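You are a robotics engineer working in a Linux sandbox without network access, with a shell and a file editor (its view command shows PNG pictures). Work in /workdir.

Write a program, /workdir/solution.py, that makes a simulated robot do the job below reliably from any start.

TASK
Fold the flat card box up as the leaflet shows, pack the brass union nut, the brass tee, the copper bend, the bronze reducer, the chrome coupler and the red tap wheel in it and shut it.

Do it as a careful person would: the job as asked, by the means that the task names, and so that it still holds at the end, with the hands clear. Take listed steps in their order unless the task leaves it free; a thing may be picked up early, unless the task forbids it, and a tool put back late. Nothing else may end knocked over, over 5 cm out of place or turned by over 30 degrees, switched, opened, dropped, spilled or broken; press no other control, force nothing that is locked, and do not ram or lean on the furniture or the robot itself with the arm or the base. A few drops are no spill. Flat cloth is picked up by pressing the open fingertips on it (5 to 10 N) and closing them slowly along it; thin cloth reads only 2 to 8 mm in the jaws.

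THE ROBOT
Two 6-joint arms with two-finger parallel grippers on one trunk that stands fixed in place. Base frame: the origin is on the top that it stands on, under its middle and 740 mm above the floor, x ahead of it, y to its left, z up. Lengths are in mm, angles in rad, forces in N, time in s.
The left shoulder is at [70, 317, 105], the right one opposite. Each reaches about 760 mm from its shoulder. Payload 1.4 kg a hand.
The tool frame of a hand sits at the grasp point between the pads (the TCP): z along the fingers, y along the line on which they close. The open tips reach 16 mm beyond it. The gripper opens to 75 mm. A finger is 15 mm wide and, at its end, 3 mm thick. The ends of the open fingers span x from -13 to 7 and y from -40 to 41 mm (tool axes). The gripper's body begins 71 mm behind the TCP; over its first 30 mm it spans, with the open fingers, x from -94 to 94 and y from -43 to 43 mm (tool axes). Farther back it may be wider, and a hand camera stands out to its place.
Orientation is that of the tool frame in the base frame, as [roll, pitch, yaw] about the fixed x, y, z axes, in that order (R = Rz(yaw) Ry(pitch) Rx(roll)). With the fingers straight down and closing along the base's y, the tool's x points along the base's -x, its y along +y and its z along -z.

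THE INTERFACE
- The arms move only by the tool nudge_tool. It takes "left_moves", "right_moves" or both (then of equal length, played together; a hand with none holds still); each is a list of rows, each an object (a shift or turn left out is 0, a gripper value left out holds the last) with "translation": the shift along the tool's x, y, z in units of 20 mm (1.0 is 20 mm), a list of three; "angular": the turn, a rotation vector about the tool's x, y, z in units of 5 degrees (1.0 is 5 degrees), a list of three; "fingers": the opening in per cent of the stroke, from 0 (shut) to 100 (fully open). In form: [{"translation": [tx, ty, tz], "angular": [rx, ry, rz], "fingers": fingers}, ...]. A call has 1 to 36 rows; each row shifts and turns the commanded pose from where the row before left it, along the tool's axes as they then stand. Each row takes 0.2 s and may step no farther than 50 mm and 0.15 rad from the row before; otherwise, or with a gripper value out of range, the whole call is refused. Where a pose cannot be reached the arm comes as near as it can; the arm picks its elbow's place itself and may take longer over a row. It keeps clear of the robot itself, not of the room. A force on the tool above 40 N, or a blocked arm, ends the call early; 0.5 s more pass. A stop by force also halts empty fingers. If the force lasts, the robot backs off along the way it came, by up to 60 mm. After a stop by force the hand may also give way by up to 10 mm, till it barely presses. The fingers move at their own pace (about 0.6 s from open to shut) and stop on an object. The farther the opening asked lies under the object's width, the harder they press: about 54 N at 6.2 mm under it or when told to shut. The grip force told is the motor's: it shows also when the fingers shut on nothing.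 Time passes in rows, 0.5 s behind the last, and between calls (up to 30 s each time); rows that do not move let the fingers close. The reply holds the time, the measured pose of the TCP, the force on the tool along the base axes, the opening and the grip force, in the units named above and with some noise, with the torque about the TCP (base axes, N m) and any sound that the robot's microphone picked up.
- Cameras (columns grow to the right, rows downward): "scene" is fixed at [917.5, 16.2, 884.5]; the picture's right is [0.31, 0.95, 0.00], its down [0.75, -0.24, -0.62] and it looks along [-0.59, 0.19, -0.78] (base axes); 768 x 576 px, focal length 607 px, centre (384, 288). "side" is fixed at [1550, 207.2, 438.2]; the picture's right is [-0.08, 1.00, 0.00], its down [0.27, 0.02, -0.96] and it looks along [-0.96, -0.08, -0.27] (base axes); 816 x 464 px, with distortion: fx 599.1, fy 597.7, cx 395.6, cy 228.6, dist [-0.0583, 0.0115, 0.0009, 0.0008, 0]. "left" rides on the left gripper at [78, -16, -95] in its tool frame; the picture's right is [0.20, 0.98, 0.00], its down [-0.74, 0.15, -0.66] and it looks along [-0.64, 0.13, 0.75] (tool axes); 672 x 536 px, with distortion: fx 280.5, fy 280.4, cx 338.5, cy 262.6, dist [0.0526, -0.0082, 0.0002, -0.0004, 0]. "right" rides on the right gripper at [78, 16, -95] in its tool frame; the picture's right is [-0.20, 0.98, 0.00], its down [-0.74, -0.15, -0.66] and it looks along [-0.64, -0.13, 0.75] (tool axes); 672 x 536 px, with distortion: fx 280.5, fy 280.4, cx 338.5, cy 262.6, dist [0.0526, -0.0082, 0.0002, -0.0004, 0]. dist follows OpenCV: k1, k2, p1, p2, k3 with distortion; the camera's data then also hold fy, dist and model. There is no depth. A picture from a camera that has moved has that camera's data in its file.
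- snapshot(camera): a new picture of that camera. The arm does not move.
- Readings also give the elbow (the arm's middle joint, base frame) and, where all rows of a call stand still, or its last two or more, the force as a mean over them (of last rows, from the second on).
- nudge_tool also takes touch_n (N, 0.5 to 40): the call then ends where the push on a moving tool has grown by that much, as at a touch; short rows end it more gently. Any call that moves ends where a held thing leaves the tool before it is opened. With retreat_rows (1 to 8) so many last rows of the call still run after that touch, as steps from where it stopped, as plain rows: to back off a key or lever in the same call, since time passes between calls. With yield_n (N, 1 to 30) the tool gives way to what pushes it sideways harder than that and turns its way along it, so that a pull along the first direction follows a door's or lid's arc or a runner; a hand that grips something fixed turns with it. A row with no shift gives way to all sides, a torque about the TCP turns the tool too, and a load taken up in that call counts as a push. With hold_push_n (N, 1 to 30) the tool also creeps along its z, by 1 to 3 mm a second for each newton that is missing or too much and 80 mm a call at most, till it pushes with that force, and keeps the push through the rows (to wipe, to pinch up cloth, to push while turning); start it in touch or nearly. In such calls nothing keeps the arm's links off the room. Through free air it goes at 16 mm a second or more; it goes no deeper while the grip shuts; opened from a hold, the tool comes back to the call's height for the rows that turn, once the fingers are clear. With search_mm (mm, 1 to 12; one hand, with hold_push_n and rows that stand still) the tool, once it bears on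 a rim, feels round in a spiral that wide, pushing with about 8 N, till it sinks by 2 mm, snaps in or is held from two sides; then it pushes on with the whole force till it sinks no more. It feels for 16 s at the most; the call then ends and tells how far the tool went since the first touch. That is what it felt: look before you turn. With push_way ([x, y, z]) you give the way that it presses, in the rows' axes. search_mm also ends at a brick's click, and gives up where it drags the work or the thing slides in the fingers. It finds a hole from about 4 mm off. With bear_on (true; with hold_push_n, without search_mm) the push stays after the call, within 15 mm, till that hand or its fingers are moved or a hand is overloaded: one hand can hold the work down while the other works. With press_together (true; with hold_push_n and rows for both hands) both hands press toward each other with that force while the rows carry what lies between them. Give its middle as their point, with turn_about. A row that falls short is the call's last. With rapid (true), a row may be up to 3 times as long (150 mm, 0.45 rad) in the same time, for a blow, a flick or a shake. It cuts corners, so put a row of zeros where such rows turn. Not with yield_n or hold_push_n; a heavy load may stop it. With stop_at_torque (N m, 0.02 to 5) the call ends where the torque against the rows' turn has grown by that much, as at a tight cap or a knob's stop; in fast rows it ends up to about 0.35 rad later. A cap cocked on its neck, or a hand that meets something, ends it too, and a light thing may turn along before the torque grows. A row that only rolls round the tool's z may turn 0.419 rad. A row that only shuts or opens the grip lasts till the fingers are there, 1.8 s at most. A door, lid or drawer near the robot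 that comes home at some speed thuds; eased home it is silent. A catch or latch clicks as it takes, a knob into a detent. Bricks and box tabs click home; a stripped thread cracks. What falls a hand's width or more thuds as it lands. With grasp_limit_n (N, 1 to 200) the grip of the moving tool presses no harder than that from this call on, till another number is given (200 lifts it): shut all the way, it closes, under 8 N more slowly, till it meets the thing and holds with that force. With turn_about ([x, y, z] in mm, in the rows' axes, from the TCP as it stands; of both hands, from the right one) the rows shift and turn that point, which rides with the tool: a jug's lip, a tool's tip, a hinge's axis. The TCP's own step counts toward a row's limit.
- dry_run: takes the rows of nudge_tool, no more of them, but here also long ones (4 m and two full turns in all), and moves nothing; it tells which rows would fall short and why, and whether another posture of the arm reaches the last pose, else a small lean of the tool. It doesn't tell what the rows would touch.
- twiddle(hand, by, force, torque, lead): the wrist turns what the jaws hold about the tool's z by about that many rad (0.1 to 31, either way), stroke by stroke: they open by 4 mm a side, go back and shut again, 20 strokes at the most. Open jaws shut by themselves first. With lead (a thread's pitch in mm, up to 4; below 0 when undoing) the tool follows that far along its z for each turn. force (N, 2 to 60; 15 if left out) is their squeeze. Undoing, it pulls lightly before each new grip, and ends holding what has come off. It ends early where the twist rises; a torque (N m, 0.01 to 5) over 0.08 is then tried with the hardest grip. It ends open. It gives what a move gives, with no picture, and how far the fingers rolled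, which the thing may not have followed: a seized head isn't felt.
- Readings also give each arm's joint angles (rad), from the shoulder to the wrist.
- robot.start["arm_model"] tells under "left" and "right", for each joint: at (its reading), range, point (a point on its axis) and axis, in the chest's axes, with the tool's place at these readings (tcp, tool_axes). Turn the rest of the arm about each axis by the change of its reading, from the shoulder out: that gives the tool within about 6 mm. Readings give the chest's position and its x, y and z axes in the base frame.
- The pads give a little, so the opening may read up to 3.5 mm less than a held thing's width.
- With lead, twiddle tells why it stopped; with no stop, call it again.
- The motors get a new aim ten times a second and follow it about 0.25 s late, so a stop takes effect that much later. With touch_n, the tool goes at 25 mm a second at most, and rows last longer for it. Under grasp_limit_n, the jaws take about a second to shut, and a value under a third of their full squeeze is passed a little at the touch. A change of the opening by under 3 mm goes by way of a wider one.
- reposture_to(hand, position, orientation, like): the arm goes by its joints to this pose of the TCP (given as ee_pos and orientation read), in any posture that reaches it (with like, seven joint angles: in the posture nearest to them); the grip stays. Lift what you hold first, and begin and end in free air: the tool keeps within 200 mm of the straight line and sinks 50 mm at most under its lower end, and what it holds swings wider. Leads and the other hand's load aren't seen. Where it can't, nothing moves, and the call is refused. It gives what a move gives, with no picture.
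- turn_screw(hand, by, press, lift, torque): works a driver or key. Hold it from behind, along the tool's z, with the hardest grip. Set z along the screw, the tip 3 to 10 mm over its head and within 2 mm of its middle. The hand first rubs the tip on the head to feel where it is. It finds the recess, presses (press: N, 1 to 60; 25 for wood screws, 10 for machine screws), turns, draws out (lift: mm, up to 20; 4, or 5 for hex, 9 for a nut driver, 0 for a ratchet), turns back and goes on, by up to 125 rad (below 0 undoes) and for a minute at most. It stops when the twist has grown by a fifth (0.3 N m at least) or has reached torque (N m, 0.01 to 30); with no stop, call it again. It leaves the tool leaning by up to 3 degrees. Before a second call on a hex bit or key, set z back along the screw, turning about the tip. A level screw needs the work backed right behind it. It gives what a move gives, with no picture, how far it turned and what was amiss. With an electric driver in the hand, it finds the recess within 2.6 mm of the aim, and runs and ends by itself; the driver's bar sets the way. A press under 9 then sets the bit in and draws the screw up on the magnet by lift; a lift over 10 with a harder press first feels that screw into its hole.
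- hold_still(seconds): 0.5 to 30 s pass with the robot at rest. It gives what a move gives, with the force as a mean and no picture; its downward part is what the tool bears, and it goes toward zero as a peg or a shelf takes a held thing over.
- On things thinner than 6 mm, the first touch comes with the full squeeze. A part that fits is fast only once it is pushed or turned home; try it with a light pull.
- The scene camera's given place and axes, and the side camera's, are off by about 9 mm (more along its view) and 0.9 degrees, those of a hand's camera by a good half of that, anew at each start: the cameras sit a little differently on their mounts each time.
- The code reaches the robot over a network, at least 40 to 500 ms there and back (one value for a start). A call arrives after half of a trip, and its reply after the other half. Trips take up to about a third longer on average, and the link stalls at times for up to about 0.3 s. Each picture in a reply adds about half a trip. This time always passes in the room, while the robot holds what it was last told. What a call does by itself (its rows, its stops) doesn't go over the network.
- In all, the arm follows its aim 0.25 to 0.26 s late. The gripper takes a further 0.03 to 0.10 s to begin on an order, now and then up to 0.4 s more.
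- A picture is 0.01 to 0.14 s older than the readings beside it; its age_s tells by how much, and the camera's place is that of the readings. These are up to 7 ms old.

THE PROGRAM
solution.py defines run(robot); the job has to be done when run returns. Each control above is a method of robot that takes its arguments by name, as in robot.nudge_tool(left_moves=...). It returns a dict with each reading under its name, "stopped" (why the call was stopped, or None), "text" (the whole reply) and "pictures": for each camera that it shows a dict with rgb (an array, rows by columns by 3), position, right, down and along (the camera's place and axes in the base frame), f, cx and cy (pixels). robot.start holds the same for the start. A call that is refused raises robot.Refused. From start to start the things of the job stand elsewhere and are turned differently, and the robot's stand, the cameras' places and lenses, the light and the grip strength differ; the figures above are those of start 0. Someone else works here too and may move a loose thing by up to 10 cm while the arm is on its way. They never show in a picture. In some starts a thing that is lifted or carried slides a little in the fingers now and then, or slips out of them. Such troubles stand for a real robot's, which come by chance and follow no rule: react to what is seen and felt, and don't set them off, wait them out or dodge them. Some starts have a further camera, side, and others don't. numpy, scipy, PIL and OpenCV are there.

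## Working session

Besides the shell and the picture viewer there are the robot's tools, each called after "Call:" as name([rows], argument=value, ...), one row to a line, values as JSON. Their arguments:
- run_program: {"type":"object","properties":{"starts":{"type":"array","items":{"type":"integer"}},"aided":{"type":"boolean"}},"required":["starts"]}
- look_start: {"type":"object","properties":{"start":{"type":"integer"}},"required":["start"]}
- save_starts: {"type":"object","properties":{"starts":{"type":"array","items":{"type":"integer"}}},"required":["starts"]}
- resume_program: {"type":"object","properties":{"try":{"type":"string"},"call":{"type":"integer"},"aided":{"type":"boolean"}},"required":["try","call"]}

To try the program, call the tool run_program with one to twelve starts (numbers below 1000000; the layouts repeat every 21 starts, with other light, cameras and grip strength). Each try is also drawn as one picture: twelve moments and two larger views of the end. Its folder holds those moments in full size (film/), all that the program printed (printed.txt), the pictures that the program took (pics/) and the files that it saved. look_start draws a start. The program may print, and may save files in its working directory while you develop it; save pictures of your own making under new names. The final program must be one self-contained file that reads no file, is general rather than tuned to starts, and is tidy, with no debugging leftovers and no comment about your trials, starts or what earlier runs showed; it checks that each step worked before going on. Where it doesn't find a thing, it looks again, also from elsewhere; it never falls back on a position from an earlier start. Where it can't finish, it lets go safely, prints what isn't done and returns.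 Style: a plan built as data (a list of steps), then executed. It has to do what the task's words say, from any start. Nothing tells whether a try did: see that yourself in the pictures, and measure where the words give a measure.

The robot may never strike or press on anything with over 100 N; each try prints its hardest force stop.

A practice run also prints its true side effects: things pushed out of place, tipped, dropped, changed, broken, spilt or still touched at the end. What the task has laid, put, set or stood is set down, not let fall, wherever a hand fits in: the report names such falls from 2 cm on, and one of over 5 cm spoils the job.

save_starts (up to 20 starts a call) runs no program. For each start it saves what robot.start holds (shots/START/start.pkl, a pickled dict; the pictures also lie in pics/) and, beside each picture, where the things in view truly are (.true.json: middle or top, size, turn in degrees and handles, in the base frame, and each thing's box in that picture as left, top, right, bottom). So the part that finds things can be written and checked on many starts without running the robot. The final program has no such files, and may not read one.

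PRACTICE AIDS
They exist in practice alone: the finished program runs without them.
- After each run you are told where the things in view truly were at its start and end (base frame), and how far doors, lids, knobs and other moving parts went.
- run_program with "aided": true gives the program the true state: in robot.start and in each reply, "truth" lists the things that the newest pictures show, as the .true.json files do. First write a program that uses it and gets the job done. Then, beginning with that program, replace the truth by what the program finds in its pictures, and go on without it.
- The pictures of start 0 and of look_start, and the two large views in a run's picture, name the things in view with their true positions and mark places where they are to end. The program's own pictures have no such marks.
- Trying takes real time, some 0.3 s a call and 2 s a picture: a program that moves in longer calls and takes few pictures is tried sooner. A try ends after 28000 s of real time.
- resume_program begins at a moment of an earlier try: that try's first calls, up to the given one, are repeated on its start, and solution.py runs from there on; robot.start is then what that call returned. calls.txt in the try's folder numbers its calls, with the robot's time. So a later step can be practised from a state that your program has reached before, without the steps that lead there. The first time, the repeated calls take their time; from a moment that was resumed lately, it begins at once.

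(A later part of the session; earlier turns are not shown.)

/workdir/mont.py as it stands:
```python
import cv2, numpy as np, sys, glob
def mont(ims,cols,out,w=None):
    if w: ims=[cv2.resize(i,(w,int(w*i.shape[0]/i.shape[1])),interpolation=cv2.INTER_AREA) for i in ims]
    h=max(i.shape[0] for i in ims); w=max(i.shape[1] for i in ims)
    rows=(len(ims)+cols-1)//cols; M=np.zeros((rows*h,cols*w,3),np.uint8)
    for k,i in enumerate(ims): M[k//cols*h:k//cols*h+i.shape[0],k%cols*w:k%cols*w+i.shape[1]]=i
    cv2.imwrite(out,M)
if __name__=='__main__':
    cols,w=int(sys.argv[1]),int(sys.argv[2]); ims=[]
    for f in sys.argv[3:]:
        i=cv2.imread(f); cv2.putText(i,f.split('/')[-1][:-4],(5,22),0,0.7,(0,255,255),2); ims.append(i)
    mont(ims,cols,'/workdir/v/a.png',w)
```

View /workdir/runs/095_start5010/film.png

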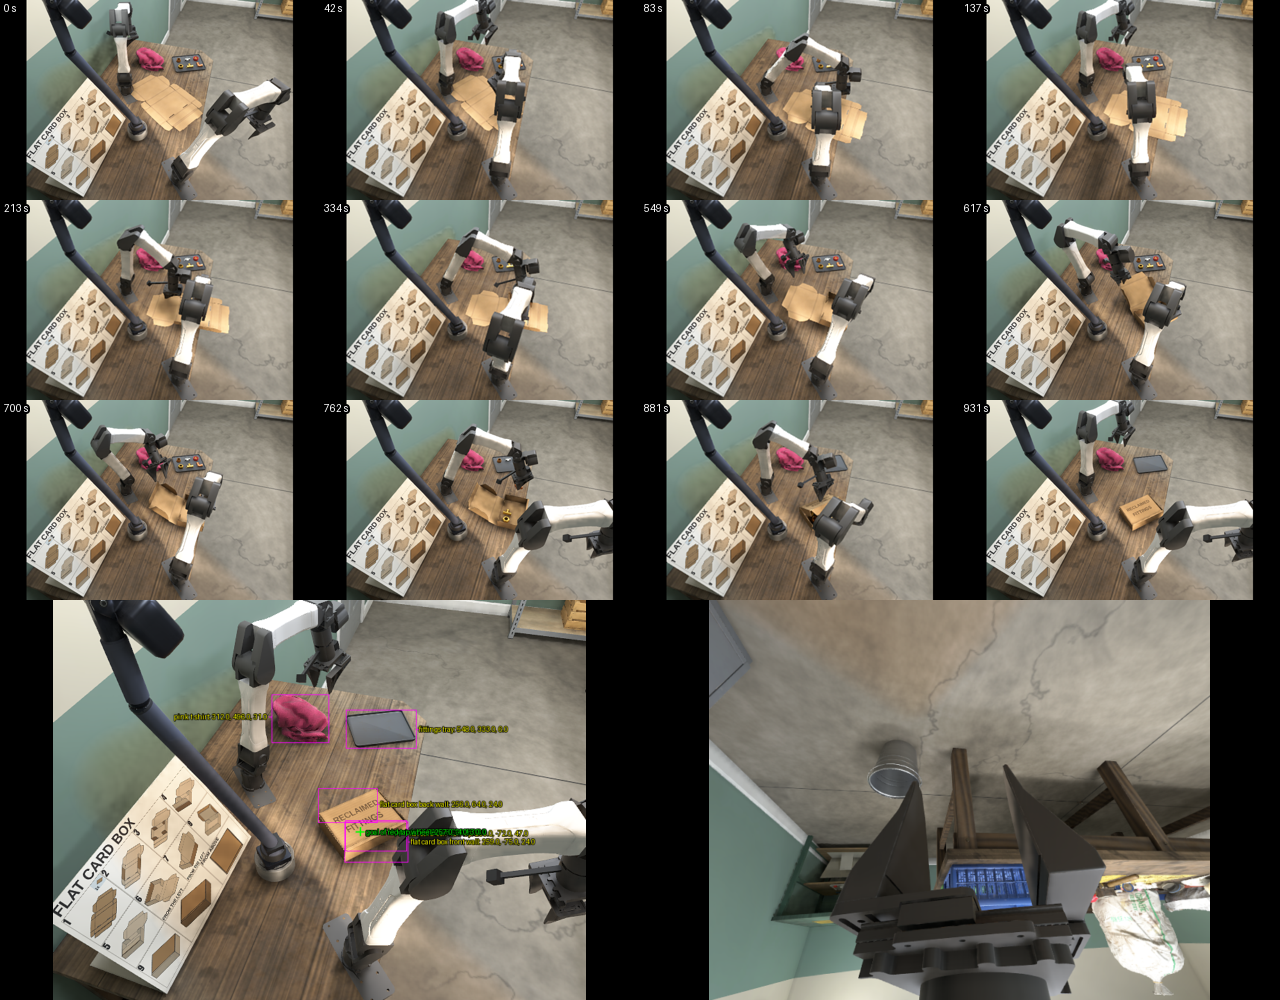

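```bash
cd /workdir; ls runs/095_start5010 runs/095_start5010/film; ls runs/095_start5010/pics | wc -l; head -5 runs/095_start5010/calls.txt
```

```text
runs/095_start5010:
calls.txt
film
film.png
pics
printed.txt
solution.py

runs/095_start5010/film:
00_0s.png
01_42s.png
02_83s.png
03_137s.png
04_213s.png
05_334s.png
06_549s.png
07_617s.png
08_700s.png
09_762s.png
10_881s.png
11_931s.png
254
1 1.3 s nudge_tool
2 2.7 s nudge_tool
3 4.8 s nudge_tool
4 6.4 s nudge_tool
5 6.6 s snapshot
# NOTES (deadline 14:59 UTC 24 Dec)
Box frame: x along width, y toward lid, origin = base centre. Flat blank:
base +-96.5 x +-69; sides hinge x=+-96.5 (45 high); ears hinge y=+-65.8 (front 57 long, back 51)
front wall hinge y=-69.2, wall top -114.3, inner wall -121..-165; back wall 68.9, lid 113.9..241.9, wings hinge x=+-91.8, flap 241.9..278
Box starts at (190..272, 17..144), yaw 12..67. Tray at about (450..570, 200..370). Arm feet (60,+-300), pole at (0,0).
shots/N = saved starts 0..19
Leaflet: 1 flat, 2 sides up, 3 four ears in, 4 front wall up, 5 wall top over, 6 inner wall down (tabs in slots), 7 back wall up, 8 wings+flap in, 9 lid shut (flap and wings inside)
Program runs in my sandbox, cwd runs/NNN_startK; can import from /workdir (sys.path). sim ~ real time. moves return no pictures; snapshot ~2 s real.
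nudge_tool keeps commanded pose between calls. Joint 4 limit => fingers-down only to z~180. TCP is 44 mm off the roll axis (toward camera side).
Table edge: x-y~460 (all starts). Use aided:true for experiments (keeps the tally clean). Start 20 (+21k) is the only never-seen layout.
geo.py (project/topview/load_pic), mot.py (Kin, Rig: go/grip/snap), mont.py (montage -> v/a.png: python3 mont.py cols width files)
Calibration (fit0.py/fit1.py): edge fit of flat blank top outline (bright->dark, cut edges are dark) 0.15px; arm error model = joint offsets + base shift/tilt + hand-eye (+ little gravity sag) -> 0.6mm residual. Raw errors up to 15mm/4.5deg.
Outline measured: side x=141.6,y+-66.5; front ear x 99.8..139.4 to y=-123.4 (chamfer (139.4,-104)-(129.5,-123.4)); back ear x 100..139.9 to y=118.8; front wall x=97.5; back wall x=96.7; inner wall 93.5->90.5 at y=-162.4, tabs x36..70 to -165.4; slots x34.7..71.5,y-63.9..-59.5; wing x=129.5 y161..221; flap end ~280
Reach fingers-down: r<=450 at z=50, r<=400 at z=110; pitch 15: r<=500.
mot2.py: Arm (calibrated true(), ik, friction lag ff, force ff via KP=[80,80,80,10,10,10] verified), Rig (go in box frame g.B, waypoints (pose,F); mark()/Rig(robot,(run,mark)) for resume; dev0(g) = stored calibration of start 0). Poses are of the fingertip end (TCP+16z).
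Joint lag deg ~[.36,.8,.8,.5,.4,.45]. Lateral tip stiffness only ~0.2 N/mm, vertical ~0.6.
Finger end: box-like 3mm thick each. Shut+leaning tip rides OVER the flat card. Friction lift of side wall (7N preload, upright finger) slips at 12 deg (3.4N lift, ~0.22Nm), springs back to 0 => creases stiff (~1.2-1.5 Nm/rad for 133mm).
Table edge (start 0, measured): (x-y)/1.414=301.3. Table frame: u=(x+y)/1.414-254.6, v=301.3-(x-y)/1.414: left base (0,471), right base (-424,47), pole (-255,301), tray ~(325,150)
```

```bash
cd /workdir; python3 mont.py 3 560 $(for s in 5009 5010 5011 5012 5013 5014 5015 5016 5017; do ls runs/095_start$s/film/11_*; done)
```

```text
(no output)
```

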